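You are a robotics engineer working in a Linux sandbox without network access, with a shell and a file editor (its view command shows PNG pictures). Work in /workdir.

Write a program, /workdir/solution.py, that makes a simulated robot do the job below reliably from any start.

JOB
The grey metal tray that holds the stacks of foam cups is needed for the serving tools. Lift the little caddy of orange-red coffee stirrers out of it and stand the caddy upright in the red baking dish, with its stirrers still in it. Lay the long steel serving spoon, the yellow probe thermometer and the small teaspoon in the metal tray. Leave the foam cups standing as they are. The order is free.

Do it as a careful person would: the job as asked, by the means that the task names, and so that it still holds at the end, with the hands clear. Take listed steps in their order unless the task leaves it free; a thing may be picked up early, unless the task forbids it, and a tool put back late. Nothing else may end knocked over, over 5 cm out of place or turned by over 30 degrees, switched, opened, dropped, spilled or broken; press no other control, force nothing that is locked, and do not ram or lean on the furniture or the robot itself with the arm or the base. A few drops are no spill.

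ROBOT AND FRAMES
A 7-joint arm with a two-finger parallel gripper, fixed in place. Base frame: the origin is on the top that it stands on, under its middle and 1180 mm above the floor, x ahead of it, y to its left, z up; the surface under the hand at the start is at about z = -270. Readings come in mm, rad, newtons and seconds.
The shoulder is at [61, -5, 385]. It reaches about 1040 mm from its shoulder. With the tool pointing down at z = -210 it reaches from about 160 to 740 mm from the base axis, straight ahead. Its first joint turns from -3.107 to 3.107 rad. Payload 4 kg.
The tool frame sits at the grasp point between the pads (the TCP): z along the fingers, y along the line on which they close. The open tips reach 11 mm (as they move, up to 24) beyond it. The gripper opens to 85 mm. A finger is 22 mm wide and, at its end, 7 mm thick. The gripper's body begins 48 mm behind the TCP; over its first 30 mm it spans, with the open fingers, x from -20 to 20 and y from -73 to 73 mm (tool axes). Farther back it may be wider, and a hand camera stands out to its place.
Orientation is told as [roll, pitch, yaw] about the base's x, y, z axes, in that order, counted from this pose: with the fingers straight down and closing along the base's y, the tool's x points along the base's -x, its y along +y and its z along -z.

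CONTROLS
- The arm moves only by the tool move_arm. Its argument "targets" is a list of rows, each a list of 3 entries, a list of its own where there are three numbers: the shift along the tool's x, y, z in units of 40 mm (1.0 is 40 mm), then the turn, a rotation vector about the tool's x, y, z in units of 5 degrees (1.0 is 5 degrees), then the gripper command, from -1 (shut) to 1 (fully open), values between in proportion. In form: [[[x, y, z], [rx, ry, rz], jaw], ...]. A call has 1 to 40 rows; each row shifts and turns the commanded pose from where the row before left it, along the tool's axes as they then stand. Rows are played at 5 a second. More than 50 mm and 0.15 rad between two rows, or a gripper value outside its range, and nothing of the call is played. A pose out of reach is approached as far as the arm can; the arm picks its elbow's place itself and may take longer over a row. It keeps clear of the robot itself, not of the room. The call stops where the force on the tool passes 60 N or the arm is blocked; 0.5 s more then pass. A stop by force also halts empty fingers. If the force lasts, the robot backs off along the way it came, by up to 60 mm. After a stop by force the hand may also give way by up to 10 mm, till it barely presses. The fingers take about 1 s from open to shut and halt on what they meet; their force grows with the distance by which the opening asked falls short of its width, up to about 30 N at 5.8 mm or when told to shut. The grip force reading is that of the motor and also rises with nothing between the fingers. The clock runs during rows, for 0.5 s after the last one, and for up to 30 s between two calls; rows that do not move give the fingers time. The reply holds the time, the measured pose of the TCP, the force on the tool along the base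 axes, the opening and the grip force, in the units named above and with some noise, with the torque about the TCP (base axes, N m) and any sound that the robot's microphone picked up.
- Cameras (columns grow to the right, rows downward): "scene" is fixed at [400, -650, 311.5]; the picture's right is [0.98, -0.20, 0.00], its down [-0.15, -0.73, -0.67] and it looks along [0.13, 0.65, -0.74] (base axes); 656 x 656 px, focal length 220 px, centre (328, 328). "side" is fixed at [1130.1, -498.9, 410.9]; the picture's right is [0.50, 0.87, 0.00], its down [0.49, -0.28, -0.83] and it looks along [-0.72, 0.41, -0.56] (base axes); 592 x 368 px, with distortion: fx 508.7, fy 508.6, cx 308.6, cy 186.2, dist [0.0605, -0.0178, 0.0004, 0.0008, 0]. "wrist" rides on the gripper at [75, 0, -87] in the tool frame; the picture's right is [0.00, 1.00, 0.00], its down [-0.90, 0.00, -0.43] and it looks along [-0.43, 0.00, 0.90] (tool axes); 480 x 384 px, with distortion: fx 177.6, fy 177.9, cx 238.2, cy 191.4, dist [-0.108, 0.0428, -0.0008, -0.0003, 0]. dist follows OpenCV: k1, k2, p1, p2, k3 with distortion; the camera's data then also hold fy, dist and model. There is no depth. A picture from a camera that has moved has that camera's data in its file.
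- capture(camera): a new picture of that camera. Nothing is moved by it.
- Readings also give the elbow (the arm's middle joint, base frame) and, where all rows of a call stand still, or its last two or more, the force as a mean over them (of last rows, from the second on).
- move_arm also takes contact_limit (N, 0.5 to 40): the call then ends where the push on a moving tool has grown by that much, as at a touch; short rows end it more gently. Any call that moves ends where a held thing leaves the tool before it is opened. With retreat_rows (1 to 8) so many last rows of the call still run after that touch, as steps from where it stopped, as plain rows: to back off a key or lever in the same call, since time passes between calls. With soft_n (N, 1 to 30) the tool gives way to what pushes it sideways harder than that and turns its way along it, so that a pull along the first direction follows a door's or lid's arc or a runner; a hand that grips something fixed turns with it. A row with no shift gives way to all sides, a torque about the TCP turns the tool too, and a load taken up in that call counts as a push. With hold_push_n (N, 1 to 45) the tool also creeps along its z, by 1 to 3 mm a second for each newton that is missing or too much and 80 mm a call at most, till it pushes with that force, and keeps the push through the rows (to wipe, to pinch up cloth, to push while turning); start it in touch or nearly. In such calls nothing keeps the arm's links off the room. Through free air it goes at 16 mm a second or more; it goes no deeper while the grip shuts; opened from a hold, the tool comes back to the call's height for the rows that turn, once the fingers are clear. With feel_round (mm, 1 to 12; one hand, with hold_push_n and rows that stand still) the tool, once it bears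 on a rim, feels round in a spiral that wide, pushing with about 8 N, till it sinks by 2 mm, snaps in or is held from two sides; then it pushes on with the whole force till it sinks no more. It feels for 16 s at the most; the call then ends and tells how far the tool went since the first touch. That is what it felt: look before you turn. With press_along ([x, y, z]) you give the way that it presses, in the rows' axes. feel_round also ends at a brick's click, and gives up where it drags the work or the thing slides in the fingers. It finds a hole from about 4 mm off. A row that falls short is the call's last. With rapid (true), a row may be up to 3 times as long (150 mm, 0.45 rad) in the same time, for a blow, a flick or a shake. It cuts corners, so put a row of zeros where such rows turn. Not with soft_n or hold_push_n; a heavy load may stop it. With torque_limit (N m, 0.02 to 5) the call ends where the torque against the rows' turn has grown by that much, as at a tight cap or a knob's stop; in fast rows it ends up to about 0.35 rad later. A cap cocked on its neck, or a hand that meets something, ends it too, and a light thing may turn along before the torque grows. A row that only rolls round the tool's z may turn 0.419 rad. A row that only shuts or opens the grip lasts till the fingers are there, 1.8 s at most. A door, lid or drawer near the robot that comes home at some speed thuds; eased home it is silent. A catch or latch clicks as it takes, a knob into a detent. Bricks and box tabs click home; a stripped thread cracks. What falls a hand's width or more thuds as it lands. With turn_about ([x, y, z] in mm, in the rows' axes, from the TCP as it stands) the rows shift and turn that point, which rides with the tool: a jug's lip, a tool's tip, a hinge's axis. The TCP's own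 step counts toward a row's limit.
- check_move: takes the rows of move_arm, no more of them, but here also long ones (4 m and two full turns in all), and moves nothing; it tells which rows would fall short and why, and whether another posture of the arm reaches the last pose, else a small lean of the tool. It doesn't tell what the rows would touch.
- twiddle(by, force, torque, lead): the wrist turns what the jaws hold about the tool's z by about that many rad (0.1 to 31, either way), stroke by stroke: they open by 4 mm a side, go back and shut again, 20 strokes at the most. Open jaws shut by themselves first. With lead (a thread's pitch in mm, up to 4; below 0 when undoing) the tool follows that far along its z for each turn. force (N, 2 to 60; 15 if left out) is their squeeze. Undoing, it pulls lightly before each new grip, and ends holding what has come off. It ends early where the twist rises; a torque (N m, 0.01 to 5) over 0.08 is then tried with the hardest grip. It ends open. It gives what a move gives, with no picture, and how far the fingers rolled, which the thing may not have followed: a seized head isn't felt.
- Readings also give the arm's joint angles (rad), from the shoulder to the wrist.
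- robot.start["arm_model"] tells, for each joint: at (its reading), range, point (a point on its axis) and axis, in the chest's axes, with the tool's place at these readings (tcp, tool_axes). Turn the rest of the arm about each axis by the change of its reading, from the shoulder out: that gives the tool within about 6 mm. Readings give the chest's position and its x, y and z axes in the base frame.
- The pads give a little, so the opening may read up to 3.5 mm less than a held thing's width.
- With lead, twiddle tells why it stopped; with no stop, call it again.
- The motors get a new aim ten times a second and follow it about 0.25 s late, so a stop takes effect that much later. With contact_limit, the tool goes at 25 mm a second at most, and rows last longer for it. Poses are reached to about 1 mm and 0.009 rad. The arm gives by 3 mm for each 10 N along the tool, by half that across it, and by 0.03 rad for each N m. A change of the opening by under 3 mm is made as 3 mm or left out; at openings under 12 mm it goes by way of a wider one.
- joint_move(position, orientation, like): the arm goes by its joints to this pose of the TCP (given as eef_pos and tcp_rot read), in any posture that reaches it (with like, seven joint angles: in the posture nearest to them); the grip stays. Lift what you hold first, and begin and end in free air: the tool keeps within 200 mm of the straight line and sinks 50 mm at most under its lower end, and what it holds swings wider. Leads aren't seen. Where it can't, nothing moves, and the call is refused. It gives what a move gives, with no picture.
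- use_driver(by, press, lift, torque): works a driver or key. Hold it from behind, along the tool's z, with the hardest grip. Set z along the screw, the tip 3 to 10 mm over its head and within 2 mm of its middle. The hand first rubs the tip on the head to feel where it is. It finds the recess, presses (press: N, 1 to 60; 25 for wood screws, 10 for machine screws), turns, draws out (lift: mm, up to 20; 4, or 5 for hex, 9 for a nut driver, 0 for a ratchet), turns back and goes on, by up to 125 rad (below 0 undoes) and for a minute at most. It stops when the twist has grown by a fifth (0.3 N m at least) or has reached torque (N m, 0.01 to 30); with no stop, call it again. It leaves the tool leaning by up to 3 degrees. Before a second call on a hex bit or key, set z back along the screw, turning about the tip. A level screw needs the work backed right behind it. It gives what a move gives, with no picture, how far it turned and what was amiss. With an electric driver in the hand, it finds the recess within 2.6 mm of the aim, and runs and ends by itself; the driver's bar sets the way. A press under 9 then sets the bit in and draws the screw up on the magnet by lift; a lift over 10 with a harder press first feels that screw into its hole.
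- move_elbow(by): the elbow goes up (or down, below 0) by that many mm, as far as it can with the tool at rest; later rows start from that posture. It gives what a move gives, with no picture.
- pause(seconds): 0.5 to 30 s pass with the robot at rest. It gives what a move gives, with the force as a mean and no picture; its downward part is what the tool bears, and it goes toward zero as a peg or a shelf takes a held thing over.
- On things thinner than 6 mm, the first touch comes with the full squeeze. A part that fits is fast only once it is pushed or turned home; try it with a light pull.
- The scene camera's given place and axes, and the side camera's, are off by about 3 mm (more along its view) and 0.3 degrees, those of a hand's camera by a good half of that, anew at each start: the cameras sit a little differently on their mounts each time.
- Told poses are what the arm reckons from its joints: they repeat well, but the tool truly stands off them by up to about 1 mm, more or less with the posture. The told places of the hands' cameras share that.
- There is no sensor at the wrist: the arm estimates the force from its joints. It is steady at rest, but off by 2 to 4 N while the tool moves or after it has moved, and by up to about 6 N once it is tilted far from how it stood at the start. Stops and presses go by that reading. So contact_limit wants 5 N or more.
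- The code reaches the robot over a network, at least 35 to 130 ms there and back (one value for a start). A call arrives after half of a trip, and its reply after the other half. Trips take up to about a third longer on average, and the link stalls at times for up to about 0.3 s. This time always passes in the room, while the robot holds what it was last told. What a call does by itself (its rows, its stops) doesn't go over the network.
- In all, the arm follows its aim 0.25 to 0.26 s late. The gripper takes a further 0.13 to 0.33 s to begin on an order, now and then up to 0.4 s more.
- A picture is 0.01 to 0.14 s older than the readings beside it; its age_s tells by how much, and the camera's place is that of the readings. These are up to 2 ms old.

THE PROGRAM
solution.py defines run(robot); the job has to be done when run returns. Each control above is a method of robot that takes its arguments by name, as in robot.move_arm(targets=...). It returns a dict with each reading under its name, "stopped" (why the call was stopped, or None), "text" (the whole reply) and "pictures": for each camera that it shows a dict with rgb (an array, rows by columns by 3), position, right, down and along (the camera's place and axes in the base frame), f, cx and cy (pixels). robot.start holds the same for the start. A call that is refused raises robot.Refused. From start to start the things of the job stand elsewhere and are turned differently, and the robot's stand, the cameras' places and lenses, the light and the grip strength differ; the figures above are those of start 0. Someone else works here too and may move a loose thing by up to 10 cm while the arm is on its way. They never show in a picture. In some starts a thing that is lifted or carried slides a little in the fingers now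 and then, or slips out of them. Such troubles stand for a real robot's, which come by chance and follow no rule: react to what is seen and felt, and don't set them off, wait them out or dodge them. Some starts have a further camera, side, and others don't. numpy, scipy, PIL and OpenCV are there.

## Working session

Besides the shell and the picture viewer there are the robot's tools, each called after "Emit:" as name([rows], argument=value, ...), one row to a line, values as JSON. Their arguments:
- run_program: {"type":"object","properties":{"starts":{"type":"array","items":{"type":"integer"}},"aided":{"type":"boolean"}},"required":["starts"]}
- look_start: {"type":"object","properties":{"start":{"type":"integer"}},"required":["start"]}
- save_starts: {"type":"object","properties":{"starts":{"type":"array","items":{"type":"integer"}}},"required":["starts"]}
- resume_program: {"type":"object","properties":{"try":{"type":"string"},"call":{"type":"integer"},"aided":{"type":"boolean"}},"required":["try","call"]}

Start 0 reads:
t: 0.0
eef_pos: [516.2, -73.4, 120.0]
tcp_rot: [0.0, 0.0, 0.0]
contact_force: [0.0, 0.0, 0.0]
moment: [0.0, 0.0, 0.0]
opening: 85.3
grip_force: 0.0
joint angles: [0.229, 0.824, 0.607, 1.819, -0.686, 0.723, -2.379]
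elbow: [363.9, 64.1, 668.1]
chest position: [0.0, -0.1, 384.8]
chest axes: [[1.0, 0.0, 0.0], [0.0, 1.0, 0.0], [0.0, 0.0, 1.0]]
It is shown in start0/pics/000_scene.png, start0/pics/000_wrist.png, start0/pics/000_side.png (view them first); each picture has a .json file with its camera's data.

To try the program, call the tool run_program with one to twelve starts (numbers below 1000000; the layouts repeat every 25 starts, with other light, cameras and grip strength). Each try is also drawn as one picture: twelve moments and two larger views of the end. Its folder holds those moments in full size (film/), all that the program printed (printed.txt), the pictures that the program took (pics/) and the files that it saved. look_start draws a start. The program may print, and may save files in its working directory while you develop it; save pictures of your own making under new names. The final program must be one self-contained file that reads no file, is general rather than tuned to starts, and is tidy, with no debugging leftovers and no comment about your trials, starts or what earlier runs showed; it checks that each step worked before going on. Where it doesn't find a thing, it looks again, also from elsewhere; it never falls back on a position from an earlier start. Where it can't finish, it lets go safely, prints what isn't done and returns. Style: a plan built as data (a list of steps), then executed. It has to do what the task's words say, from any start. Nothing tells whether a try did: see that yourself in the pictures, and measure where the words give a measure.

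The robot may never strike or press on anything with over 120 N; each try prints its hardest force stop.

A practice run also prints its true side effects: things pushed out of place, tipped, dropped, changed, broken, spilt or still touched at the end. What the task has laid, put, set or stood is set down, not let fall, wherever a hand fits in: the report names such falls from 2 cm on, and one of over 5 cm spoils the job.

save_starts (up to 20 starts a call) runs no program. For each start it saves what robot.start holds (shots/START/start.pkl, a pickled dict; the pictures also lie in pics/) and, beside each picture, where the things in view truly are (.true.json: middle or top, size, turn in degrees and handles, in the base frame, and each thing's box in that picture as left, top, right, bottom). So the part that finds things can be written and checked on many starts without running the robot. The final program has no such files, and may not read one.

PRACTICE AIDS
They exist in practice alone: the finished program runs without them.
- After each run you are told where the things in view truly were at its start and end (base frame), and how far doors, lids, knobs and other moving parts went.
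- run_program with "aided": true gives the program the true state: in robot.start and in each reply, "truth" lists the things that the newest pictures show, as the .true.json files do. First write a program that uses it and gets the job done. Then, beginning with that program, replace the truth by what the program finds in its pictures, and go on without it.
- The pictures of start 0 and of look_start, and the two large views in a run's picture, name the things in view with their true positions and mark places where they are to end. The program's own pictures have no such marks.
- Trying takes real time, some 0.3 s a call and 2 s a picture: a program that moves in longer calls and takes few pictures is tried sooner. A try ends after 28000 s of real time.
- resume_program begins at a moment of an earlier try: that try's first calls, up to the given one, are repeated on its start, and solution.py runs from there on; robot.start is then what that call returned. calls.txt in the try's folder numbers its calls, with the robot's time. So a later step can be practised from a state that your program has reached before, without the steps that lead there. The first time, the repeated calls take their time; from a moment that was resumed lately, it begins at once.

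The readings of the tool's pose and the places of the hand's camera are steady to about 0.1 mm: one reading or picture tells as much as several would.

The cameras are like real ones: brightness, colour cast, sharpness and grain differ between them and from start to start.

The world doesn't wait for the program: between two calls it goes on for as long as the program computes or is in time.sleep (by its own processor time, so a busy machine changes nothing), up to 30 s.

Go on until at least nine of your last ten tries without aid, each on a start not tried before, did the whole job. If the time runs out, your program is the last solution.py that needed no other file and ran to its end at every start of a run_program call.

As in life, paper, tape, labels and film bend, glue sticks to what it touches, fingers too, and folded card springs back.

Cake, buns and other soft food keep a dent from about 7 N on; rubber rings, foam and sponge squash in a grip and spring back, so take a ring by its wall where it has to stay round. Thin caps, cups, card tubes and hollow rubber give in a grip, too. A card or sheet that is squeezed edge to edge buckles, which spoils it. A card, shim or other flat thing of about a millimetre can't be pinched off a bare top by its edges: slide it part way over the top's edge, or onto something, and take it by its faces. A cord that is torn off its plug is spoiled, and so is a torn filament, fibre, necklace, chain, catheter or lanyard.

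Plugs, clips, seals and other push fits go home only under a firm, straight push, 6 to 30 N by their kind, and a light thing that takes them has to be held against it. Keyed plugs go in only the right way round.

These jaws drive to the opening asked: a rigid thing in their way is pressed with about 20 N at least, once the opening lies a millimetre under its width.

```bash
cd /workdir; ls -laR . | head -50; cat start0/pics/*.json
```

```text
.:
total 16
drwxr-xr-x  4 agent agent 4096 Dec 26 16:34 .
drwxr-xr-x 22 root  root  4096 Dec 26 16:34 ..
drwxr-xr-x  2 agent agent 4096 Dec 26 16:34 pics
drwxr-xr-x  3 agent agent 4096 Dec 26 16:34 start0

./pics:
total 8
drwxr-xr-x 2 agent agent 4096 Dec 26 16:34 .
drwxr-xr-x 4 agent agent 4096 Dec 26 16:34 ..

./start0:
total 12
drwxr-xr-x 3 agent agent 4096 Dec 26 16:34 .
drwxr-xr-x 4 agent agent 4096 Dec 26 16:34 ..
drwxr-xr-x 2 agent agent 4096 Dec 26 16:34 pics

./start0/pics:
total 1248
drwxr-xr-x 2 agent agent   4096 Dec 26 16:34 .
drwxr-xr-x 3 agent agent   4096 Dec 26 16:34 ..
-rw-r--r-- 1 agent agent    196 Jan  1  1970 000_scene.json
-rw-r--r-- 1 agent agent 659419 Jan  1  1970 000_scene.png
-rw-r--r-- 1 agent agent    273 Jan  1  1970 000_side.json
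-rw-r--r-- 1 agent agent 338073 Jan  1  1970 000_side.png
-rw-r--r-- 1 agent agent    271 Jan  1  1970 000_wrist.json
-rw-r--r-- 1 agent agent 257852 Jan  1  1970 000_wrist.png
{"position": [400.0, -650.0, 311.5], "right": [0.9795, -0.2016, 0.0], "down": [-0.1502, -0.7295, -0.6673], "along": [0.1345, 0.6536, -0.7447], "f": 219.8, "cx": 328.0, "cy": 328.0, "age_s": 0.089}{"position": [1130.1, -498.9, 410.9], "right": [0.4994, 0.8664, 0.0], "down": [0.4854, -0.2798, -0.8283], "along": [-0.7176, 0.4136, -0.5603], "f": 508.7, "cx": 308.6, "cy": 186.2, "fy": 508.6, "dist": [0.0605, -0.0178, 0.0004, 0.0008, 0], "model": "radial", "age_s": 0.09}{"position": [440.7, -73.5, 208.7], "right": [-0.0007, 1.0, 0.0011], "down": [0.9031, 0.0002, 0.4294], "along": [0.4294, 0.0013, -0.9031], "f": 177.6, "cx": 238.2, "cy": 191.4, "fy": 177.9, "dist": [-0.108, 0.0428, -0.0008, -0.0003, 0], "model": "radial", "age_s": 0.118}
```

View /workdir/start0/pics/000_scene.png

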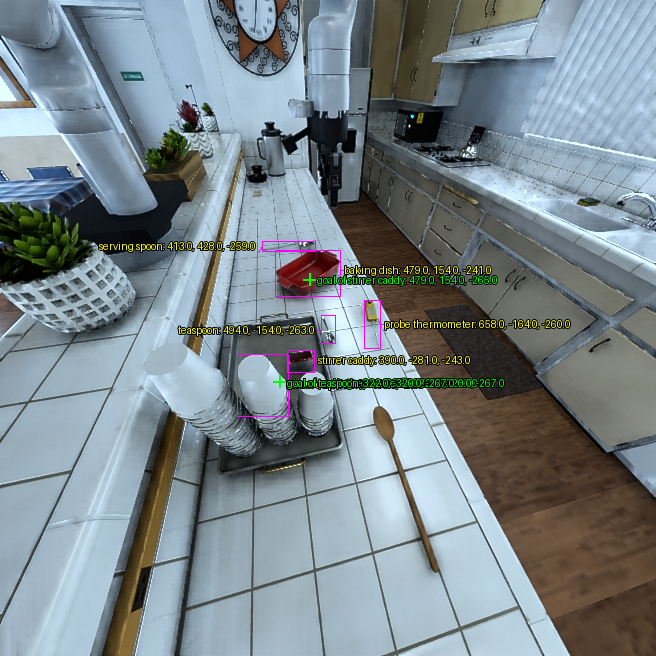

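View /workdir/start0/pics/000_wrist.png

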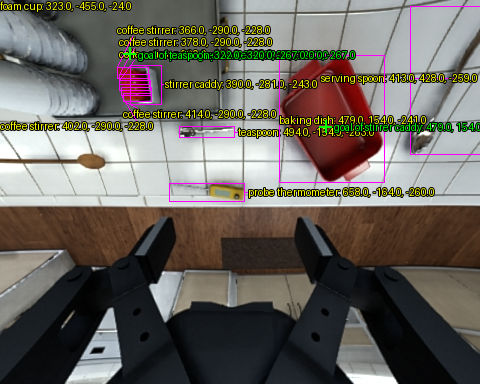

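View /workdir/start0/pics/000_side.png

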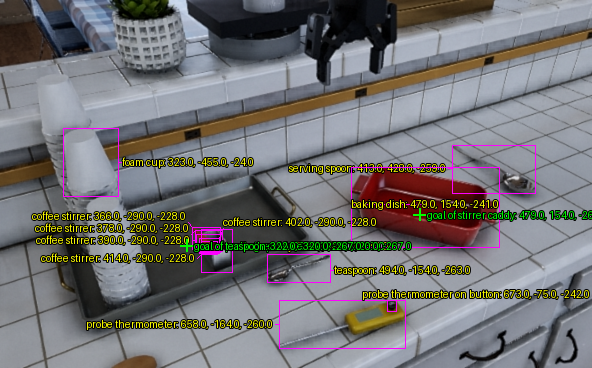

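Emit:
save_starts(starts=[0,1,2,3,4,5,6,7,8,9,10,11,12,13,14,15,16,17,18,19])

```text
shots/0: start.pkl, pics/000_scene.true.json, pics/000_wrist.true.json, pics/000_side.true.json
shots/1: start.pkl, pics/000_scene.true.json, pics/000_wrist.true.json, pics/000_side.true.json
shots/2: start.pkl, pics/000_scene.true.json, pics/000_wrist.true.json, pics/000_side.true.json
shots/3: start.pkl, pics/000_scene.true.json, pics/000_wrist.true.json, pics/000_side.true.json
shots/4: start.pkl, pics/000_scene.true.json, pics/000_wrist.true.json, pics/000_side.true.json
shots/5: start.pkl, pics/000_scene.true.json, pics/000_wrist.true.json, pics/000_side.true.json
shots/6: start.pkl, pics/000_scene.true.json, pics/000_wrist.true.json, pics/000_side.true.json
shots/7: start.pkl, pics/000_scene.true.json, pics/000_wrist.true.json, pics/000_side.true.json
shots/8: start.pkl, pics/000_scene.true.json, pics/000_wrist.true.json, pics/000_side.true.json
shots/9: start.pkl, pics/000_scene.true.json, pics/000_wrist.true.json, pics/000_side.true.json
shots/10: start.pkl, pics/000_scene.true.json, pics/000_wrist.true.json, pics/000_side.true.json
shots/11: start.pkl, pics/000_scene.true.json, pics/000_wrist.true.json, pics/000_side.true.json
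shots/12: start.pkl, pics/000_scene.true.json, pics/000_wrist.true.json, pics/000_side.true.json
shots/13: start.pkl, pics/000_scene.true.json, pics/000_wrist.true.json, pics/000_side.true.json
shots/14: start.pkl, pics/000_scene.true.json, pics/000_wrist.true.json, pics/000_side.true.json
shots/15: start.pkl, pics/000_scene.true.json, pics/000_wrist.true.json, pics/000_side.true.json
shots/16: start.pkl, pics/000_scene.true.json, pics/000_wrist.true.json, pics/000_side.true.json
shots/17: start.pkl, pics/000_scene.true.json, pics/000_wrist.true.json, pics/000_side.true.json
shots/18: start.pkl, pics/000_scene.true.json, pics/000_wrist.true.json, pics/000_side.true.json
shots/19: start.pkl, pics/000_scene.true.json, pics/000_wrist.true.json, pics/000_side.true.json
```

```bash
cd /workdir; nproc; free -g; python3 -c "import cv2,scipy,numpy,sys;print(cv2.__version__,scipy.__version__,numpy.__version__,sys.version)"; pip list 2>/dev/null | head -50
```

```text
2
               total        used        free      shared  buff/cache   available
Mem:               3           0           3           0           0           3
Swap:              0           0           0
4.12.0 1.16.1 2.3.5 3.13.15 (main, Aug  5 2026, 12:25:43) [GCC 15.3.0]
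```

```bash
cd /workdir; ls shots/0 shots/0/pics; cat shots/0/pics/*.true.json; python3 -c "
import pickle
d=pickle.load(open('shots/0/start.pkl','rb'))
for k,v in d.items():
    if k=='pictures':
        for c,p in v.items(): print(c,{a:(b.shape if hasattr(b,'shape') else b) for a,b in p.items()})
    else: print(k,v)
"
```

```text
shots/0:
pics
start.pkl

shots/0/pics:
000_scene.json
000_scene.png
000_scene.true.json
000_side.json
000_side.png
000_side.true.json
000_wrist.json
000_wrist.png
000_wrist.true.json
{"time_s": 0.0, "things": [{"name": "stirrer caddy", "centre": [390.0, -281.0, -243.0], "size": [70.0, 36.0, 45.0], "yaw": 0.0, "tilt": 0, "foot_top_z": [-266.0, -221.0], "box": [287, 350, 314, 372]}, {"name": "dish", "top": [479.0, 154.0, -265.0], "size": [224.0, 144.0], "yaw": -141.0}, {"name": "serving spoon", "centre": [413.0, 428.0, -259.0], "size": [268.0, 57.0, 21.0], "yaw": -4.0, "tilt": 0, "foot_top_z": [-270.0, -248.0], "handles": [[376.0, 430.0, -260.0]], "box": [262, 241, 315, 251]}, {"name": "galvanised cup tray", "top": [322.0, -320.0, -267.0], "size": [240.0, 390.0], "yaw": 0.0}, {"name": "probe thermometer", "centre": [658.0, -164.0, -260.0], "size": [220.0, 38.0, 20.0], "yaw": 81.0, "tilt": 0, "foot_top_z": [-270.0, -250.0], "box": [364, 300, 380, 348]}, {"name": "teaspoon", "centre": [494.0, -154.0, -263.0], "size": [140.0, 29.0, 14.0], "yaw": -87.0, "tilt": 0, "foot_top_z": [-270.0, -256.0], "handles": [[493.0, -135.0, -263.0]], "box": [321, 315, 335, 343]}, {"name": "probe thermometer on button", "centre": [673.0, -75.0, -242.0], "handles": [[673.0, -75.0, -238.0]], "moves": "slides", "axis": [0.0, 0.0, -1.0], "now": -0.0, "shut_open": [0.0, 4.0]}, {"name": "coffee stirrer", "centre": [414.0, -290.0, -228.0], "size": [10.0, 3.0, 80.0], "yaw":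 0.0, "tilt": 34, "foot_top_z": [-262.0, -194.0]}, {"name": "coffee stirrer", "centre": [402.0, -290.0, -228.0], "size": [10.0, 3.0, 80.0], "yaw": 0.0, "tilt": 34, "foot_top_z": [-262.0, -194.0]}, {"name": "coffee stirrer", "centre": [390.0, -290.0, -228.0], "size": [10.0, 3.0, 80.0], "yaw": 0.0, "tilt": 34, "foot_top_z": [-262.0, -194.0]}, {"name": "coffee stirrer", "centre": [378.0, -290.0, -228.0], "size": [10.0, 3.0, 80.0], "yaw": 0.0, "tilt": 34, "foot_top_z": [-262.0, -194.0]}, {"name": "baking dish", "centre": [479.0, 154.0, -241.0], "size": [300.0, 170.0, 58.0], "yaw": -141.0, "tilt": 0, "foot_top_z": [-270.0, -212.0], "box": [275, 250, 340, 296]}, {"name": "coffee stirrer", "centre": [366.0, -290.0, -228.0], "size": [10.0, 3.0, 80.0], "yaw": 0.0, "tilt": 34, "foot_top_z": [-262.0, -194.0]}, {"name": "foam cup", "centre": [323.0, -455.0, -24.0], "size": [78.0, 78.0, 90.0], "yaw": 0.0, "tilt": 180, "foot_top_z": [-69.0, 21.0], "box": [237, 354, 288, 416]}]}{"time_s": 0.0, "things": [{"name": "stirrer caddy", "centre": [390.0, -281.0, -243.0], "size": [70.0, 36.0, 45.0], "yaw": 0.0, "tilt": 0, "foot_top_z": [-266.0, -221.0], "box": [201, 229, 232, 272]}, {"name": "dish", "top": [479.0, 154.0, -265.0], "size": [224.0, 144.0], "yaw": -141.0}, {"name": "serving spoon", "centre": [413.0, 428.0, -259.0], "size": [268.0, 57.0, 21.0], "yaw": -4.0, "tilt": 0, "foot_top_z": [-270.0, -248.0], "handles": [[376.0, 430.0, -260.0]], "box": [452, 145, 535, 193]}, {"name": "galvanised cup tray", "top": [322.0, -320.0, -267.0], "size": [240.0, 390.0], "yaw": 0.0}, {"name": "probe thermometer", "centre": [658.0, -164.0, -260.0], "size": [220.0, 38.0, 20.0], "yaw": 81.0, "tilt": 0, "foot_top_z": [-270.0, -250.0], "box": [279, 300, 405, 348]}, {"name": "teaspoon", "centre": [494.0, -154.0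, -263.0], "size": [140.0, 29.0, 14.0], "yaw": -87.0, "tilt": 0, "foot_top_z": [-270.0, -256.0], "handles": [[493.0, -135.0, -263.0]], "box": [267, 254, 330, 282]}, {"name": "probe thermometer on button", "centre": [673.0, -75.0, -242.0], "handles": [[673.0, -75.0, -238.0]], "moves": "slides", "axis": [0.0, 0.0, -1.0], "now": -0.0, "shut_open": [0.0, 4.0], "box": [387, 300, 396, 311]}, {"name": "coffee stirrer", "centre": [414.0, -290.0, -228.0], "size": [10.0, 3.0, 80.0], "yaw": 0.0, "tilt": 34, "foot_top_z": [-262.0, -194.0], "box": [201, 241, 217, 254]}, {"name": "coffee stirrer", "centre": [402.0, -290.0, -228.0], "size": [10.0, 3.0, 80.0], "yaw": 0.0, "tilt": 34, "foot_top_z": [-262.0, -194.0], "box": [199, 238, 219, 253]}, {"name": "coffee stirrer", "centre": [390.0, -290.0, -228.0], "size": [10.0, 3.0, 80.0], "yaw": 0.0, "tilt": 34, "foot_top_z": [-262.0, -194.0], "box": [196, 234, 220, 252]}, {"name": "coffee stirrer", "centre": [378.0, -290.0, -228.0], "size": [10.0, 3.0, 80.0], "yaw": 0.0, "tilt": 34, "foot_top_z": [-262.0, -194.0], "box": [195, 230, 222, 251]}, {"name": "baking dish", "centre": [479.0, 154.0, -241.0], "size": [300.0, 170.0, 58.0], "yaw": -141.0, "tilt": 0, "foot_top_z": [-270.0, -212.0], "box": [351, 167, 499, 247]}, {"name": "coffee stirrer", "centre": [366.0, -290.0, -228.0], "size": [10.0, 3.0, 80.0], "yaw": 0.0, "tilt": 34, "foot_top_z": [-262.0, -194.0], "box": [192, 227, 220, 249]}, {"name": "foam cup", "centre": [323.0, -455.0, -24.0], "size": [78.0, 78.0, 90.0], "yaw": 0.0, "tilt": 180, "foot_top_z": [-69.0, 21.0], "box": [63, 128, 118, 196]}]}{"time_s": 0.0, "things": [{"name": "stirrer caddy", "centre": [390.0, -281.0, -243.0], "size": [70.0, 36.0, 45.0], "yaw": 0.0, "tilt": 0, "foot_top_z": [-266.0, -221.0], "box": [130, 65, 161, 104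]}, {"name": "dish", "top": [479.0, 154.0, -265.0], "size": [224.0, 144.0], "yaw": -141.0}, {"name": "serving spoon", "centre": [413.0, 428.0, -259.0], "size": [268.0, 57.0, 21.0], "yaw": -4.0, "tilt": 0, "foot_top_z": [-270.0, -248.0], "handles": [[376.0, 430.0, -260.0]], "box": [410, 6, 508, 154]}, {"name": "galvanised cup tray", "top": [322.0, -320.0, -267.0], "size": [240.0, 390.0], "yaw": 0.0}, {"name": "probe thermometer", "centre": [658.0, -164.0, -260.0], "size": [220.0, 38.0, 20.0], "yaw": 81.0, "tilt": 0, "foot_top_z": [-270.0, -250.0], "box": [169, 183, 244, 201]}, {"name": "teaspoon", "centre": [494.0, -154.0, -263.0], "size": [140.0, 29.0, 14.0], "yaw": -87.0, "tilt": 0, "foot_top_z": [-270.0, -256.0], "handles": [[493.0, -135.0, -263.0]], "box": [179, 126, 234, 137]}, {"name": "probe thermometer on button", "centre": [673.0, -75.0, -242.0], "handles": [[673.0, -75.0, -238.0]], "moves": "slides", "axis": [0.0, 0.0, -1.0], "now": -0.0, "shut_open": [0.0, 4.0]}, {"name": "coffee stirrer", "centre": [414.0, -290.0, -228.0], "size": [10.0, 3.0, 80.0], "yaw": 0.0, "tilt": 34, "foot_top_z": [-262.0, -194.0], "box": [123, 93, 151, 101]}, {"name": "coffee stirrer", "centre": [402.0, -290.0, -228.0], "size": [10.0, 3.0, 80.0], "yaw": 0.0, "tilt": 34, "foot_top_z": [-262.0, -194.0], "box": [121, 87, 151, 95]}, {"name": "coffee stirrer", "centre": [390.0, -290.0, -228.0], "size": [10.0, 3.0, 80.0], "yaw": 0.0, "tilt": 34, "foot_top_z": [-262.0, -194.0], "box": [119, 80, 150, 90]}, {"name": "coffee stirrer", "centre": [378.0, -290.0, -228.0], "size": [10.0, 3.0, 80.0], "yaw": 0.0, "tilt": 34, "foot_top_z": [-262.0, -194.0], "box": [119, 74, 149, 84]}, {"name": "baking dish", "centre": [479.0, 154.0, -241.0], "size": [300.0, 170.0, 58.0], "yaw": -141.0, "tilt": 0, "foot_top_z":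 [-270.0, -212.0], "box": [279, 55, 384, 182]}, {"name": "coffee stirrer", "centre": [366.0, -290.0, -228.0], "size": [10.0, 3.0, 80.0], "yaw": 0.0, "tilt": 34, "foot_top_z": [-262.0, -194.0], "box": [117, 67, 148, 78]}, {"name": "foam cup", "centre": [323.0, -455.0, -24.0], "size": [78.0, 78.0, 90.0], "yaw": 0.0, "tilt": 180, "foot_top_z": [-69.0, 21.0], "box": [-401, -257, -109, 9]}]}stopped None
text t: 0.0
eef_pos: [516.2, -73.4, 120.0]
tcp_rot: [0.0, 0.0, 0.0]
contact_force: [0.0, 0.0, 0.0]
moment: [0.0, 0.0, 0.0]
opening: 85.3
grip_force: 0.0
joint angles: [0.229, 0.824, 0.607, 1.819, -0.686, 0.723, -2.379]
elbow: [363.9, 64.1, 668.1]
chest position: [0.0, -0.1, 384.8]
chest axes: [[1.0, 0.0, 0.0], [0.0, 1.0, 0.0], [0.0, 0.0, 1.0]]
t 0.0
eef_pos [516.2, -73.4, 120.0]
tcp_rot [0.0, 0.0, 0.0]
contact_force [0.0, 0.0, 0.0]
moment [0.0, 0.0, 0.0]
opening 85.3
grip_force 0.0
joint angles [0.229, 0.824, 0.607, 1.819, -0.686, 0.723, -2.379]
elbow [363.9, 64.1, 668.1]
chest position [0.0, -0.1, 384.8]
chest axes [[1.0, 0.0, 0.0], [0.0, 1.0, 0.0], [0.0, 0.0, 1.0]]
scene {'position': (3,), 'right': (3,), 'down': (3,), 'along': (3,), 'f': 219.8, 'cx': 328.0, 'cy': 328.0, 'age_s': 0.089, 'rgb': (656, 656, 3)}
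wrist {'position': (3,), 'right': (3,), 'down': (3,), 'along': (3,), 'f': 177.6, 'cx': 238.2, 'cy': 191.4, 'fy': 177.9, 'dist': (5,), 'model': 'radial', 'age_s': 0.118, 'rgb': (384, 480, 3)}
side {'position': (3,), 'right': (3,), 'down': (3,), 'along': (3,), 'f': 508.7, 'cx': 308.6, 'cy': 186.2, 'fy': 508.6, 'dist': (5,), 'model': 'radial', 'age_s': 0.09, 'rgb': (368, 592, 3)}
arm_model {'at': [0.22864, 0.82345, 0.60685, 1.81828, -0.68557, 0.72222, -2.37853], 'range': [[-3.05433, 3.05433], [-2.19911, 2.19911], [-3.05433, 3.05433], [0.03491, 2.53073], [-3.05433, 3.05433], [-2.04204, 2.04204], [-3.05433, 3.05433]], 'point': [[60.0, 0.0, -128.3], [61.2, -5.2, 0.0], [213.0, 23.5, 143.0], [364.5, 64.2, 283.4], [465.2, -25.3, 124.3], [516.0, -73.6, 44.7], [516.0, -73.4, -122.7]], 'axis': [[0.0, 0.0, 1.0], [-0.2267, 0.974, 0.0], [-0.7144, -0.1663, -0.6797], [0.1914, 0.8879, -0.4183], [-0.4777, 0.4565, 0.7506], [0.691, 0.7229, 0.0], [0.0003, -0.0003, 1.0]], 'slides': [False, False, False, False, False, False, False], 'tcp': [516.0, -73.3, -264.8], 'tool_axes': [[-1.0, -0.0002, 0.0003], [-0.0002, 1.0, 0.0003], [-0.0003, 0.0003, -1.0]]}
```

Emit:
save_starts(starts=[20,21,22,23,24,25,26,27,28,29,30,31,32,33,34,35,36,37,38,39])

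```text
shots/20: start.pkl, pics/000_scene.true.json, pics/000_wrist.true.json, pics/000_side.true.json
shots/21: start.pkl, pics/000_scene.true.json, pics/000_wrist.true.json, pics/000_side.true.json
shots/22: start.pkl, pics/000_scene.true.json, pics/000_wrist.true.json, pics/000_side.true.json
shots/23: start.pkl, pics/000_scene.true.json, pics/000_wrist.true.json, pics/000_side.true.json
shots/24: start.pkl, pics/000_scene.true.json, pics/000_wrist.true.json, pics/000_side.true.json
shots/25: start.pkl, pics/000_scene.true.json, pics/000_wrist.true.json, pics/000_side.true.json
shots/26: start.pkl, pics/000_scene.true.json, pics/000_wrist.true.json, pics/000_side.true.json
shots/27: start.pkl, pics/000_scene.true.json, pics/000_wrist.true.json, pics/000_side.true.json
shots/28: start.pkl, pics/000_scene.true.json, pics/000_wrist.true.json, pics/000_side.true.json
shots/29: start.pkl, pics/000_scene.true.json, pics/000_wrist.true.json, pics/000_side.true.json
shots/30: start.pkl, pics/000_scene.true.json, pics/000_wrist.true.json, pics/000_side.true.json
shots/31: start.pkl, pics/000_scene.true.json, pics/000_wrist.true.json, pics/000_side.true.json
shots/32: start.pkl, pics/000_scene.true.json, pics/000_wrist.true.json, pics/000_side.true.json
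shots/33: start.pkl, pics/000_scene.true.json, pics/000_wrist.true.json, pics/000_side.true.json
shots/34: start.pkl, pics/000_scene.true.json, pics/000_wrist.true.json, pics/000_side.true.json
shots/35: start.pkl, pics/000_scene.true.json, pics/000_wrist.true.json, pics/000_side.true.json
shots/36: start.pkl, pics/000_scene.true.json, pics/000_wrist.true.json, pics/000_side.true.json
shots/37: start.pkl, pics/000_scene.true.json, pics/000_wrist.true.json, pics/000_side.true.json
shots/38: start.pkl, pics/000_scene.true.json, pics/000_wrist.true.json, pics/000_side.true.json
shots/39: start.pkl, pics/000_scene.true.json, pics/000_wrist.true.json, pics/000_side.true.json
```

```bash
cd /workdir; cat > summ.py <<'E'
import pickle,json,glob,sys,os
import numpy as np
for s in sorted(int(x) for x in os.listdir('shots')):
    d=pickle.load(open(f'shots/{s}/start.pkl','rb'))
    T=json.load(open(f'shots/{s}/pics/000_scene.true.json'))['things']
    print('---',s,d['eef_pos'],d['tcp_rot'],list(d['pictures']),d['pictures']['scene']['position'],d['pictures']['scene']['f'], d['pictures']['side']['position'] if 'side' in d['pictures'] else '')
    for t in T:
        if t['name'] in('coffee stirrer',): continue
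        print('   ',t['name'][:20].ljust(20),t.get('centre',t.get('top')),t.get('size'),t.get('yaw'),t.get('foot_top_z',''),t.get('handles',''))
    print('    stir',[(t['centre'],t['yaw'],t['tilt']) for t in T if t['name']=='coffee stirrer'][:1], sum(t['name']=='coffee stirrer' for t in T))
E
python3 summ.py | head -230
```

```text
--- 0 [516.2, -73.4, 120.0] [0.0, 0.0, 0.0] ['scene', 'wrist', 'side'] [ 400.  -650.   311.5] 219.8 [1130.1 -498.9  410.9]
    stirrer caddy        [390.0, -281.0, -243.0] [70.0, 36.0, 45.0] 0.0 [-266.0, -221.0] 
    dish                 [479.0, 154.0, -265.0] [224.0, 144.0] -141.0  
    serving spoon        [413.0, 428.0, -259.0] [268.0, 57.0, 21.0] -4.0 [-270.0, -248.0] [[376.0, 430.0, -260.0]]
    galvanised cup tray  [322.0, -320.0, -267.0] [240.0, 390.0] 0.0  
    probe thermometer    [658.0, -164.0, -260.0] [220.0, 38.0, 20.0] 81.0 [-270.0, -250.0] 
    teaspoon             [494.0, -154.0, -263.0] [140.0, 29.0, 14.0] -87.0 [-270.0, -256.0] [[493.0, -135.0, -263.0]]
    probe thermometer on [673.0, -75.0, -242.0] None None  [[673.0, -75.0, -238.0]]
    baking dish          [479.0, 154.0, -241.0] [300.0, 170.0, 58.0] -141.0 [-270.0, -212.0] 
    foam cup             [323.0, -455.0, -24.0] [78.0, 78.0, 90.0] 0.0 [-69.0, 21.0] 
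    stir [([414.0, -290.0, -228.0], 0.0, 34)] 5
--- 1 [540.1, 30.8, 265.3] [0.0, -0.002, 0.0] ['scene', 'wrist', 'side'] [ 50.  500.  582.1] 324.6 [1041.7  598.1  969.6]
    stirrer caddy        [803.0, 4.0, 27.0] [70.0, 36.0, 45.0] 91.0 [4.0, 49.0] 
    dish                 [492.0, 179.0, 5.0] [224.0, 144.0] -86.0  
    serving spoon        [291.0, -78.0, 11.0] [268.0, 57.0, 21.0] -116.0 [0.0, 22.0] [[307.0, -44.0, 10.0]]
    galvanised cup tray  [843.0, -64.0, 3.0] [240.0, 390.0] 91.0  
    probe thermometer    [827.0, 293.0, 10.0] [220.0, 38.0, 20.0] 114.0 [0.0, 20.0] 
    teaspoon             [684.0, 269.0, 7.0] [140.0, 29.0, 14.0] -80.0 [0.0, 14.0] [[680.0, 288.0, 7.0]]
    baking dish          [492.0, 179.0, 29.0] [300.0, 170.0, 58.0] -86.0 [0.0, 58.0] 
    galvanised cup tray  [843.0, -64.0, 25.0] [270.0, 462.0, 50.0] 91.0 [0.0, 51.0] 
    foam cup             [976.0, 25.0, 164.0] [78.0, 78.0, 90.0] 91.0 [119.0, 209.0] 
    foam cup             [978.0, -60.0, 246.0] [78.0, 78.0, 90.0] 91.0 [201.0, 291.0] 
    foam cup             [978.0, -60.0, 230.0] [78.0, 78.0, 90.0] 91.0 [185.0, 275.0] 
    stir [([811.0, 28.0, 42.0], 91.0, 34)] 5
--- 2 [514.3, 34.1, 120.0] [0.0, -0.002, 0.0] ['scene', 'wrist', 'side'] [ 400.  -500.   312.1] 219.8 [ 965.2 -153.3  702.4]
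    stirrer caddy        [375.0, -262.0, -243.0] [70.0, 36.0, 45.0] 2.0 [-266.0, -221.0] 
    dish                 [450.0, 30.0, -265.0] [224.0, 144.0] 0.0  
    serving spoon        [493.0, 261.0, -259.0] [268.0, 57.0, 21.0] 46.0 [-270.0, -248.0] [[467.0, 234.0, -260.0]]
    galvanised cup tray  [308.0, -303.0, -267.0] [240.0, 390.0] 2.0  
    probe thermometer    [593.0, -331.0, -260.0] [220.0, 38.0, 20.0] 178.0 [-270.0, -250.0] 
    teaspoon             [543.0, -147.0, -263.0] [140.0, 29.0, 14.0] 125.0 [-270.0, -256.0] [[554.0, -163.0, -263.0]]
    baking dish          [450.0, 30.0, -241.0] [300.0, 170.0, 58.0] 0.0 [-270.0, -212.0] 
    stir [] 0
--- 3 [496.7, 40.8, 120.1] [0.002, -0.002, -0.002] ['scene', 'wrist', 'side'] [ 220.  -650.   471.5] 252.6 [ 731.1 -803.3  592.7]
    stirrer caddy        [390.0, -331.0, -243.0] [70.0, 36.0, 45.0] 0.0 [-266.0, -221.0] 
    dish                 [592.0, 3.0, -265.0] [224.0, 144.0] -2.0  
    serving spoon        [491.0, 351.0, -259.0] [268.0, 57.0, 21.0] 33.0 [-270.0, -248.0] [[460.0, 330.0, -260.0]]
    galvanised cup tray  [322.0, -370.0, -267.0] [240.0, 390.0] 0.0  
    probe thermometer    [628.0, -487.0, -260.0] [220.0, 38.0, 20.0] 90.0 [-270.0, -250.0] 
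    teaspoon             [592.0, -296.0, -263.0] [140.0, 29.0, 14.0] 58.0 [-270.0, -256.0] [[582.0, -313.0, -263.0]]
    baking dish          [592.0, 3.0, -241.0] [300.0, 170.0, 58.0] -2.0 [-270.0, -212.0] 
    stir [] 0
--- 4 [479.4, 270.6, 329.2] [0.0, 0.0, 0.0] ['scene', 'wrist', 'side'] [220.  650.  741.5] 332.1 [952.3 710.4 972.6]
    stirrer caddy        [831.0, 40.0, 27.0] [70.0, 36.0, 45.0] 90.0 [4.0, 49.0] 
    dish                 [497.0, -43.0, 5.0] [224.0, 144.0] -104.0  
    serving spoon        [174.0, 242.0, 11.0] [268.0, 57.0, 21.0] 63.0 [0.0, 22.0] [[157.0, 209.0, 10.0]]
    galvanised cup tray  [870.0, -28.0, 3.0] [240.0, 390.0] 90.0  
    probe thermometer    [824.0, 326.0, 10.0] [220.0, 38.0, 20.0] 7.0 [0.0, 20.0] 
    teaspoon             [706.0, 182.0, 7.0] [140.0, 29.0, 14.0] 155.0 [0.0, 14.0] [[724.0, 174.0, 7.0]]
    baking dish          [497.0, -43.0, 29.0] [300.0, 170.0, 58.0] -104.0 [0.0, 58.0] 
    stir [] 0
--- 5 [349.1, -244.6, 120.2] [-0.002, -0.002, 0.0] ['scene', 'wrist', 'side'] [ 400.  -650.   311.5] 238.4 [1057.9  276.3  600.8]
    stirrer caddy        [390.0, -281.0, -243.0] [70.0, 36.0, 45.0] 0.0 [-266.0, -221.0] 
    dish                 [452.0, 48.0, -265.0] [224.0, 144.0] -176.0  
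    serving spoon        [529.0, 305.0, -259.0] [268.0, 57.0, 21.0] 27.0 [-270.0, -248.0] [[496.0, 288.0, -260.0]]
    galvanised cup tray  [322.0, -320.0, -267.0] [240.0, 390.0] 0.0  
    probe thermometer    [534.0, -328.0, -260.0] [220.0, 38.0, 20.0] 66.0 [-270.0, -250.0] 
    teaspoon             [682.0, -264.0, -263.0] [140.0, 29.0, 14.0] 98.0 [-270.0, -256.0] [[685.0, -283.0, -263.0]]
    foam cup             [323.0, -455.0, -24.0] [78.0, 78.0, 90.0] 0.0 [-69.0, 21.0] 
    foam cup             [238.0, -465.0, 42.0] [78.0, 78.0, 90.0] 0.0 [-3.0, 87.0] 
    foam cup             [238.0, -465.0, 25.0] [78.0, 78.0, 90.0] 0.0 [-20.0, 70.0] 
    foam cup             [323.0, -455.0, -40.0] [78.0, 78.0, 90.0] 0.0 [-85.0, 5.0] 
    foam cup             [238.0, -465.0, 9.0] [78.0, 78.0, 90.0] 0.0 [-36.0, 54.0] 
    foam cup             [323.0, -455.0, -57.0] [78.0, 78.0, 90.0] 0.0 [-102.0, -12.0] 
    foam cup             [238.0, -465.0, -8.0] [78.0, 78.0, 90.0] 0.0 [-53.0, 37.0] 
    foam cup             [238.0, -465.0, -24.0] [78.0, 78.0, 90.0] 0.0 [-69.0, 21.0] 
    foam cup             [323.0, -455.0, -73.0] [78.0, 78.0, 90.0] 0.0 [-118.0, -28.0] 
    foam cup             [238.0, -465.0, -41.0] [78.0, 78.0, 90.0] 0.0 [-86.0, 4.0] 
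    stir [] 0
--- 6 [444.0, -25.8, 119.8] [0.0, 0.0, -0.002] ['scene', 'wrist', 'side'] [ 220.  -650.   471.5] 307.2 [141.8 617.6 583. ]
    stirrer caddy        [390.0, -281.0, -243.0] [70.0, 36.0, 45.0] 0.0 [-266.0, -221.0] 
    dish                 [579.0, 109.0, -265.0] [224.0, 144.0] 86.0  
    serving spoon        [350.0, 265.0, -259.0] [268.0, 57.0, 21.0] 52.0 [-270.0, -248.0] [[327.0, 235.0, -260.0]]
    galvanised cup tray  [322.0, -320.0, -267.0] [240.0, 390.0] 0.0  
    probe thermometer    [580.0, -256.0, -260.0] [220.0, 38.0, 20.0] 62.0 [-270.0, -250.0] 
    teaspoon             [707.0, -229.0, -263.0] [140.0, 29.0, 14.0] -103.0 [-270.0, -256.0] [[711.0, -210.0, -263.0]]
    baking dish          [579.0, 109.0, -241.0] [300.0, 170.0, 58.0] 86.0 [-270.0, -212.0] 
    probe thermometer on [622.0, -177.0, -242.0] None None  [[622.0, -177.0, -238.0]]
    stir [([414.0, -290.0, -228.0], 0.0, 34)] 5
--- 7 [386.3, 216.8, 119.7] [0.0, 0.0, 0.0] ['scene', 'wrist', 'side'] [ 400.  -650.   311.5] 246.9 [1176.1  155.6  431.8]
    stirrer caddy        [390.0, -281.0, -243.0] [70.0, 36.0, 45.0] 0.0 [-266.0, -221.0] 
    dish                 [437.0, 46.0, -265.0] [224.0, 144.0] 179.0  
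    serving spoon        [474.0, 230.0, -259.0] [268.0, 57.0, 21.0] -158.0 [-270.0, -248.0] [[509.0, 244.0, -260.0]]
    galvanised cup tray  [322.0, -320.0, -267.0] [240.0, 390.0] 0.0  
    probe thermometer    [619.0, -355.0, -260.0] [220.0, 38.0, 20.0] 30.0 [-270.0, -250.0] 
    teaspoon             [674.0, -190.0, -263.0] [140.0, 29.0, 14.0] 174.0 [-270.0, -256.0] [[693.0, -192.0, -263.0]]
    baking dish          [437.0, 46.0, -241.0] [300.0, 170.0, 58.0] 179.0 [-270.0, -212.0] 
    stir [] 0
--- 8 [500.2, -71.4, 120.1] [0.0, 0.0, 0.002] ['scene', 'wrist', 'side'] [ 400.  -650.   471.5] 312.1 [ 956.3 -400.6  696.2]
    stirrer caddy        [390.0, -281.0, -243.0] [70.0, 36.0, 45.0] 0.0 [-266.0, -221.0] 
    dish                 [457.0, 61.0, -265.0] [224.0, 144.0] 177.0  
    serving spoon        [383.0, 326.0, -259.0] [268.0, 57.0, 21.0] -172.0 [-270.0, -248.0] [[420.0, 331.0, -260.0]]
    galvanised cup tray  [322.0, -320.0, -267.0] [240.0, 390.0] 0.0  
    probe thermometer    [690.0, -219.0, -260.0] [220.0, 38.0, 20.0] -77.0 [-270.0, -250.0] 
    teaspoon             [519.0, -274.0, -263.0] [140.0, 29.0, 14.0] -116.0 [-270.0, -256.0] [[528.0, -257.0, -263.0]]
    baking dish          [457.0, 61.0, -241.0] [300.0, 170.0, 58.0] 177.0 [-270.0, -212.0] 
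    foam cup             [323.0, -455.0, -24.0] [78.0, 78.0, 90.0] 0.0 [-69.0, 21.0] 
    foam cup             [323.0, -455.0, -40.0] [78.0, 78.0, 90.0] 0.0 [-85.0, 5.0] 
    stir [([414.0, -290.0, -228.0], 0.0, 34)] 5
--- 9 [358.4, -353.7, 119.7] [0.0, 0.0, -0.002] ['scene', 'wrist', 'side'] [ 400.  -650.   311.5] 245.9 [678.9 660.5 554.5]
    stirrer caddy        [390.0, -281.0, -243.0] [70.0, 36.0, 45.0] 0.0 [-266.0, -221.0] 
    dish                 [450.0, 30.0, -265.0] [224.0, 144.0] 0.0  
    serving spoon        [536.0, 289.0, -259.0] [268.0, 57.0, 21.0] 152.0 [-270.0, -248.0] [[569.0, 272.0, -260.0]]
    galvanised cup tray  [322.0, -320.0, -267.0] [240.0, 390.0] 0.0  
    probe thermometer    [610.0, -290.0, -260.0] [220.0, 38.0, 20.0] 90.0 [-270.0, -250.0] 
    teaspoon             [669.0, -217.0, -263.0] [140.0, 29.0, 14.0] -83.0 [-270.0, -256.0] [[666.0, -198.0, -263.0]]
    foam cup             [323.0, -455.0, -24.0] [78.0, 78.0, 90.0] 0.0 [-69.0, 21.0] 
    foam cup             [238.0, -465.0, 42.0] [78.0, 78.0, 90.0] 0.0 [-3.0, 87.0] 
    foam cup             [238.0, -465.0, 25.0] [78.0, 78.0, 90.0] 0.0 [-20.0, 70.0] 
    foam cup             [323.0, -455.0, -40.0] [78.0, 78.0, 90.0] 0.0 [-85.0, 5.0] 
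    foam cup             [238.0, -465.0, 9.0] [78.0, 78.0, 90.0] 0.0 [-36.0, 54.0] 
    foam cup             [323.0, -455.0, -57.0] [78.0, 78.0, 90.0] 0.0 [-102.0, -12.0] 
    foam cup             [238.0, -465.0, -8.0] [78.0, 78.0, 90.0] 0.0 [-53.0, 37.0] 
    foam cup             [238.0, -465.0, -24.0] [78.0, 78.0, 90.0] 0.0 [-69.0, 21.0] 
    foam cup             [323.0, -455.0, -73.0] [78.0, 78.0, 90.0] 0.0 [-118.0, -28.0] 
    foam cup             [238.0, -465.0, -41.0] [78.0, 78.0, 90.0] 0.0 [-86.0, 4.0] 
    stir [] 0
--- 10 [435.0, 226.6, 295.7] [0.0, 0.0, 0.0] ['scene', 'wrist', 'side'] [ 50.  500.  741.6] 274.0 [   3.  1148.   932.5]
    stirrer caddy        [560.0, 616.0, 27.0] [70.0, 36.0, 45.0] 135.0 [4.0, 49.0] 
    dish                 [307.0, 256.0, 5.0] [224.0, 144.0] 104.0  
    serving spoon        [-26.0, 334.0, 11.0] [268.0, 57.0, 21.0] 23.0 [0.0, 22.0] [[-61.0, 320.0, 10.0]]
    galvanised cup tray  [635.0, 595.0, 3.0] [240.0, 390.0] 135.0  
    probe thermometer    [422.0, 826.0, 10.0] [220.0, 38.0, 20.0] -5.0 [0.0, 20.0] 
    teaspoon             [201.0, 635.0, 7.0] [140.0, 29.0, 14.0] 159.0 [0.0, 14.0] [[219.0, 628.0, 7.0]]
    baking dish          [307.0, 256.0, 29.0] [300.0, 170.0, 58.0] 104.0 [0.0, 58.0] 
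    dotted succulent pot [799.0, 333.0, 370.0] [137.0, 138.0, 201.0] 148.0 [270.0, 471.0] 
    stir [] 0
--- 11 [307.5, -343.5, 119.8] [0.002, 0.0, 0.0] ['scene', 'wrist', 'side'] [220.  650.  311.5] 256.5 [1317.8   15.9  437.6]
    stirrer caddy        [390.0, -281.0, -243.0] [70.0, 36.0, 45.0] 0.0 [-266.0, -221.0] 
    dish                 [386.0, 98.0, -265.0] [224.0, 144.0] -133.0  
    serving spoon        [602.0, 384.0, -259.0] [268.0, 57.0, 21.0] -95.0 [-270.0, -248.0] [[605.0, 421.0, -260.0]]
    galvanised cup tray  [322.0, -320.0, -267.0] [240.0, 390.0] 0.0  
    probe thermometer    [526.0, -257.0, -260.0] [220.0, 38.0, 20.0] -75.0 [-270.0, -250.0] 
    teaspoon             [694.0, -147.0, -263.0] [140.0, 29.0, 14.0] 115.0 [-270.0, -256.0] [[702.0, -165.0, -263.0]]
    foam cup             [238.0, -465.0, 42.0] [78.0, 78.0, 90.0] 0.0 [-3.0, 87.0] 
    foam cup             [238.0, -465.0, 25.0] [78.0, 78.0, 90.0] 0.0 [-20.0, 70.0] 
    foam cup             [238.0, -465.0, 9.0] [78.0, 78.0, 90.0] 0.0 [-36.0, 54.0] 
    foam cup             [323.0, -455.0, -24.0] [78.0, 78.0, 90.0] 0.0 [-69.0, 21.0] 
    foam cup             [238.0, -465.0, -8.0] [78.0, 78.0, 90.0] 0.0 [-53.0, 37.0] 
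    foam cup             [323.0, -455.0, -40.0] [78.0, 78.0, 90.0] 0.0 [-85.0, 5.0] 
    foam cup             [238.0, -465.0, -24.0] [78.0, 78.0, 90.0] 0.0 [-69.0, 21.0] 
    foam cup             [323.0, -455.0, -57.0] [78.0, 78.0, 90.0] 0.0 [-102.0, -12.0] 
    foam cup             [238.0, -465.0, -41.0] [78.0, 78.0, 90.0] 0.0 [-86.0, 4.0] 
    foam cup             [323.0, -455.0, -73.0] [78.0, 78.0, 90.0] 0.0 [-118.0, -28.0] 
    stir [] 0
--- 12 [439.5, 268.2, 119.9] [0.0, 0.0, 0.0] ['scene', 'wrist', 'side'] [ 400.  -650.   471.5] 254.6 [ 721.7 -624.9  711.9]
    stirrer caddy        [390.0, -281.0, -243.0] [70.0, 36.0, 45.0] 0.0 [-266.0, -221.0] 
    dish                 [450.0, 30.0, -265.0] [224.0, 144.0] 0.0  
    serving spoon        [278.0, 292.0, -259.0] [268.0, 57.0, 21.0] 159.0 [-270.0, -248.0] [[313.0, 279.0, -260.0]]
    galvanised cup tray  [322.0, -320.0, -267.0] [240.0, 390.0] 0.0  
    probe thermometer    [676.0, -139.0, -260.0] [220.0, 38.0, 20.0] -75.0 [-270.0, -250.0] 
    teaspoon             [559.0, -159.0, -263.0] [140.0, 29.0, 14.0] 120.0 [-270.0, -256.0] [[569.0, -176.0, -263.0]]
    baking dish          [450.0, 30.0, -241.0] [300.0, 170.0, 58.0] 0.0 [-270.0, -212.0] 
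    stir [] 0
--- 13 [200.6, -486.9, 120.2] [0.0, 0.0, 0.0] ['scene', 'wrist', 'side'] [ 400. -500.  472.] 263.8 [1184.6 -333.6  461.6]
    stirrer caddy        [250.0, -462.0, -243.0] [70.0, 36.0, 45.0] -178.0 [-266.0, -221.0] 
    dish                 [520.0, 1.0, -265.0] [224.0, 144.0] -4.0  
    serving spoon        [304.0, 172.0, -259.0] [268.0, 57.0, 21.0] -15.0 [-270.0, -248.0] [[268.0, 181.0, -260.0]]
    galvanised cup tray  [316.0, -421.0, -267.0] [240.0, 390.0] -178.0  
    probe thermometer    [687.0, -415.0, -260.0] [220.0, 38.0, 20.0] -113.0 [-270.0, -250.0] 
    teaspoon             [686.0, -209.0, -263.0] [140.0, 29.0, 14.0] 114.0 [-270.0, -256.0] [[694.0, -227.0, -263.0]]
    dotted succulent pot [20.0, -301.0, 100.0] [137.0, 138.0, 201.0] 13.0 [0.0, 201.0] 
    foam cup             [310.0, -286.0, -24.0] [78.0, 78.0, 90.0] -178.0 [-69.0, 21.0] 
    foam cup             [310.0, -286.0, -40.0] [78.0, 78.0, 90.0] -178.0 [-85.0, 5.0] 
    foam cup             [310.0, -286.0, -57.0] [78.0, 78.0, 90.0] -178.0 [-102.0, -12.0] 
    foam cup             [310.0, -286.0, -73.0] [78.0, 78.0, 90.0] -178.0 [-118.0, -28.0] 
    foam cup             [225.0, -289.0, -106.0] [78.0, 78.0, 90.0] -178.0 [-151.0, -61.0] 
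    foam cup             [394.0, -273.0, 42.0] [78.0, 78.0, 90.0] -178.0 [-3.0, 87.0] 
    foam cup             [394.0, -273.0, 25.0] [78.0, 78.0, 90.0] -178.0 [-20.0, 70.0] 
    foam cup             [310.0, -286.0, -90.0] [78.0, 78.0, 90.0] -178.0 [-135.0, -45.0] 
    foam cup             [394.0, -273.0, 9.0] [78.0, 78.0, 90.0] -178.0 [-36.0, 54.0] 
    stir [] 0
--- 14 [412.0, 169.0, 119.9] [0.0, 0.0, 0.0] ['scene', 'wrist', 'side'] [ 220. -650.  472.] 231.0 [1242.1 -462.1  439. ]
    stirrer caddy        [317.0, -501.0, -243.0] [70.0, 36.0, 45.0] -178.0 [-266.0, -221.0] 
    dish                 [399.0, 18.0, -265.0] [224.0, 144.0] 9.0  
    serving spoon        [301.0, 323.0, -259.0] [268.0, 57.0, 21.0] -108.0 [-270.0, -248.0] [[312.0, 359.0, -260.0]]
    galvanised cup tray  [384.0, -460.0, -267.0] [240.0, 390.0] -178.0  
    probe thermometer    [622.0, -242.0, -260.0] [220.0, 38.0, 20.0] 92.0 [-270.0, -250.0] 
    teaspoon             [695.0, -271.0, -263.0] [140.0, 29.0, 14.0] 73.0 [-270.0, -256.0] [[690.0, -290.0, -263.0]]
    baking dish          [399.0, 18.0, -241.0] [300.0, 170.0, 58.0] 9.0 [-270.0, -212.0] 
    stir [] 0
--- 15 [465.1, -148.6, 120.3] [0.0, -0.001, 0.0] ['scene', 'wrist', 'side'] [400. 650. 312.] 293.8 [1076.7  -85.5  622.7]
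    stirrer caddy        [357.0, -355.0, -243.0] [70.0, 36.0, 45.0] 5.0 [-266.0, -221.0] 
    dish                 [502.0, 0.0, -265.0] [224.0, 144.0] 2.0  
    serving spoon        [461.0, 256.0, -259.0] [268.0, 57.0, 21.0] -100.0 [-270.0, -248.0] [[467.0, 293.0, -260.0]]
    galvanised cup tray  [294.0, -400.0, -267.0] [240.0, 390.0] 5.0  
    probe thermometer    [559.0, -306.0, -260.0] [220.0, 38.0, 20.0] 91.0 [-270.0, -250.0] 
    teaspoon             [510.0, -240.0, -263.0] [140.0, 29.0, 14.0] 90.0 [-270.0, -256.0] [[510.0, -259.0, -263.0]]
    probe thermometer on [557.0, -216.0, -242.0] None None  [[557.0, -216.0, -238.0]]
    baking dish          [502.0, 0.0, -241.0] [300.0, 170.0, 58.0] 2.0 [-270.0, -212.0] 
    foam cup             [307.0, -534.0, -24.0] [78.0, 78.0, 90.0] 5.0 [-69.0, 21.0] 
    foam cup             [391.0, -527.0, -106.0] [78.0, 78.0, 90.0] 5.0 [-151.0, -61.0] 
    foam cup             [307.0, -534.0, -40.0] [78.0, 78.0, 90.0] 5.0 [-85.0, 5.0] 
    stir [([382.0, -362.0, -228.0], 5.0, 34)] 5
--- 16 [434.9, 156.8, 119.9] [0.0, 0.0, 0.0] ['scene', 'wrist', 'side'] [220.  500.  471.5] 250.1 [1426.2  517.3  710.4]
    stirrer caddy        [546.0, 6.0, -243.0] [70.0, 36.0, 45.0] 45.0 [-266.0, -221.0] 
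    dish                 [368.0, 269.0, -265.0] [224.0, 144.0] 45.0  
    serving spoon        [261.0, 433.0, -259.0] [268.0, 57.0, 21.0] 71.0 [-270.0, -248.0] [[249.0, 398.0, -260.0]]
    galvanised cup tray  [525.0, -69.0, -267.0] [240.0, 390.0] 45.0  
    probe thermometer    [741.0, 146.0, -260.0] [220.0, 38.0, 20.0] -102.0 [-270.0, -250.0] 
    teaspoon             [544.0, 175.0, -263.0] [140.0, 29.0, 14.0] -41.0 [-270.0, -256.0] [[529.0, 187.0, -263.0]]
    baking dish          [368.0, 269.0, -241.0] [300.0, 170.0, 58.0] 45.0 [-270.0, -212.0] 
    foam cup             [621.0, -164.0, -24.0] [78.0, 78.0, 90.0] 45.0 [-69.0, 21.0] 
    foam cup             [621.0, -164.0, -40.0] [78.0, 78.0, 90.0] 45.0 [-85.0, 5.0] 
    foam cup             [621.0, -164.0, -57.0] [78.0, 78.0, 90.0] 45.0 [-102.0, -12.0] 
    foam cup             [621.0, -164.0, -73.0] [78.0, 78.0, 90.0] 45.0 [-118.0, -28.0] 
    stir [([569.0, 17.0, -228.0], 45.0, 34)] 5
--- 17 [476.2, 263.6, 119.9] [0.0, 0.002, 0.0] ['scene', 'wrist', 'side'] [ 400.  -650.   311.5] 235.6 [1004.1 -465.2  603.5]
    stirrer caddy        [390.0, -281.0, -243.0] [70.0, 36.0, 45.0] 0.0 [-266.0, -221.0] 
    dish                 [538.0, 216.0, -265.0] [224.0, 144.0] -12.0  
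    serving spoon        [321.0, 324.0, -259.0] [268.0, 57.0, 21.0] 92.0 [-270.0, -248.0] [[323.0, 287.0, -260.0]]
    galvanised cup tray  [322.0, -320.0, -267.0] [240.0, 390.0] 0.0  
    probe thermometer    [701.0, -110.0, -260.0] [220.0, 38.0, 20.0] 90.0 [-270.0, -250.0] 
    teaspoon             [508.0, -352.0, -263.0] [140.0, 29.0, 14.0] -101.0 [-270.0, -256.0] [[512.0, -333.0, -263.0]]
    baking dish          [538.0, 216.0, -241.0] [300.0, 170.0, 58.0] -12.0 [-270.0, -212.0] 
    stir [] 0
--- 18 [504.2, -124.6, 120.1] [0.002, 0.0, 0.0] ['scene', 'wrist', 'side'] [ 220.  -500.   471.5] 248.0 [209.8 571.1 738.9]
    stirrer caddy        [390.0, -281.0, -243.0] [70.0, 36.0, 45.0] 0.0 [-266.0, -221.0] 
    dish                 [602.0, 50.0, -265.0] [224.0, 144.0] -175.0  
    serving spoon        [414.0, 347.0, -259.0] [268.0, 57.0, 21.0] -92.0 [-270.0, -248.0] [[415.0, 384.0, -260.0]]
    galvanised cup tray  [322.0, -320.0, -267.0] [240.0, 390.0] 0.0  
    probe thermometer    [637.0, -320.0, -260.0] [220.0, 38.0, 20.0] -49.0 [-270.0, -250.0] 
    teaspoon             [613.0, -148.0, -263.0] [140.0, 29.0, 14.0] -179.0 [-270.0, -256.0] [[632.0, -147.0, -263.0]]
    foam cup             [323.0, -455.0, -24.0] [78.0, 78.0, 90.0] 0.0 [-69.0, 21.0] 
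    foam cup             [323.0, -455.0, -40.0] [78.0, 78.0, 90.0] 0.0 [-85.0, 5.0] 
    foam cup             [408.0, -455.0, -106.0] [78.0, 78.0, 90.0] 0.0 [-151.0, -61.0] 
    foam cup             [323.0, -455.0, -57.0] [78.0, 78.0, 90.0] 0.0 [-102.0, -12.0] 
    foam cup             [408.0, -455.0, -122.0] [78.0, 78.0, 90.0] 0.0 [-167.0, -77.0] 
    stir [([414.0, -290.0, -228.0], 0.0, 34)] 5
--- 19 [526.2, 157.0, 119.8] [0.0, 0.0, 0.0] ['scene', 'wrist', 'side'] [220. 500. 472.] 254.1 [122.7 627.1 710.7]Traceback (most recent call last):
  File "/workdir/summ.py", line 9, in <module>
    print('   ',t['name'][:20].ljust(20),t.get('centre',t.get('top')),t.get('size'),t.get('yaw'),t.get('foot_top_z',''),t.get('handles',''))
    ~~~~~^^^^^^^^^^^^^^^^^^^^^^^^^^^^^^^^^^^^^^^^^^^^^^^^^^^^^^^^^^^^^^^^^^^^^^^^^^^^^^^^^^^^^^^^^^^^^^^^^^^^^^^^^^^^^^^^^^^^^^^^^^^^^^^^^^^
BrokenPipeError: [Errno 32] Broken pipe
```

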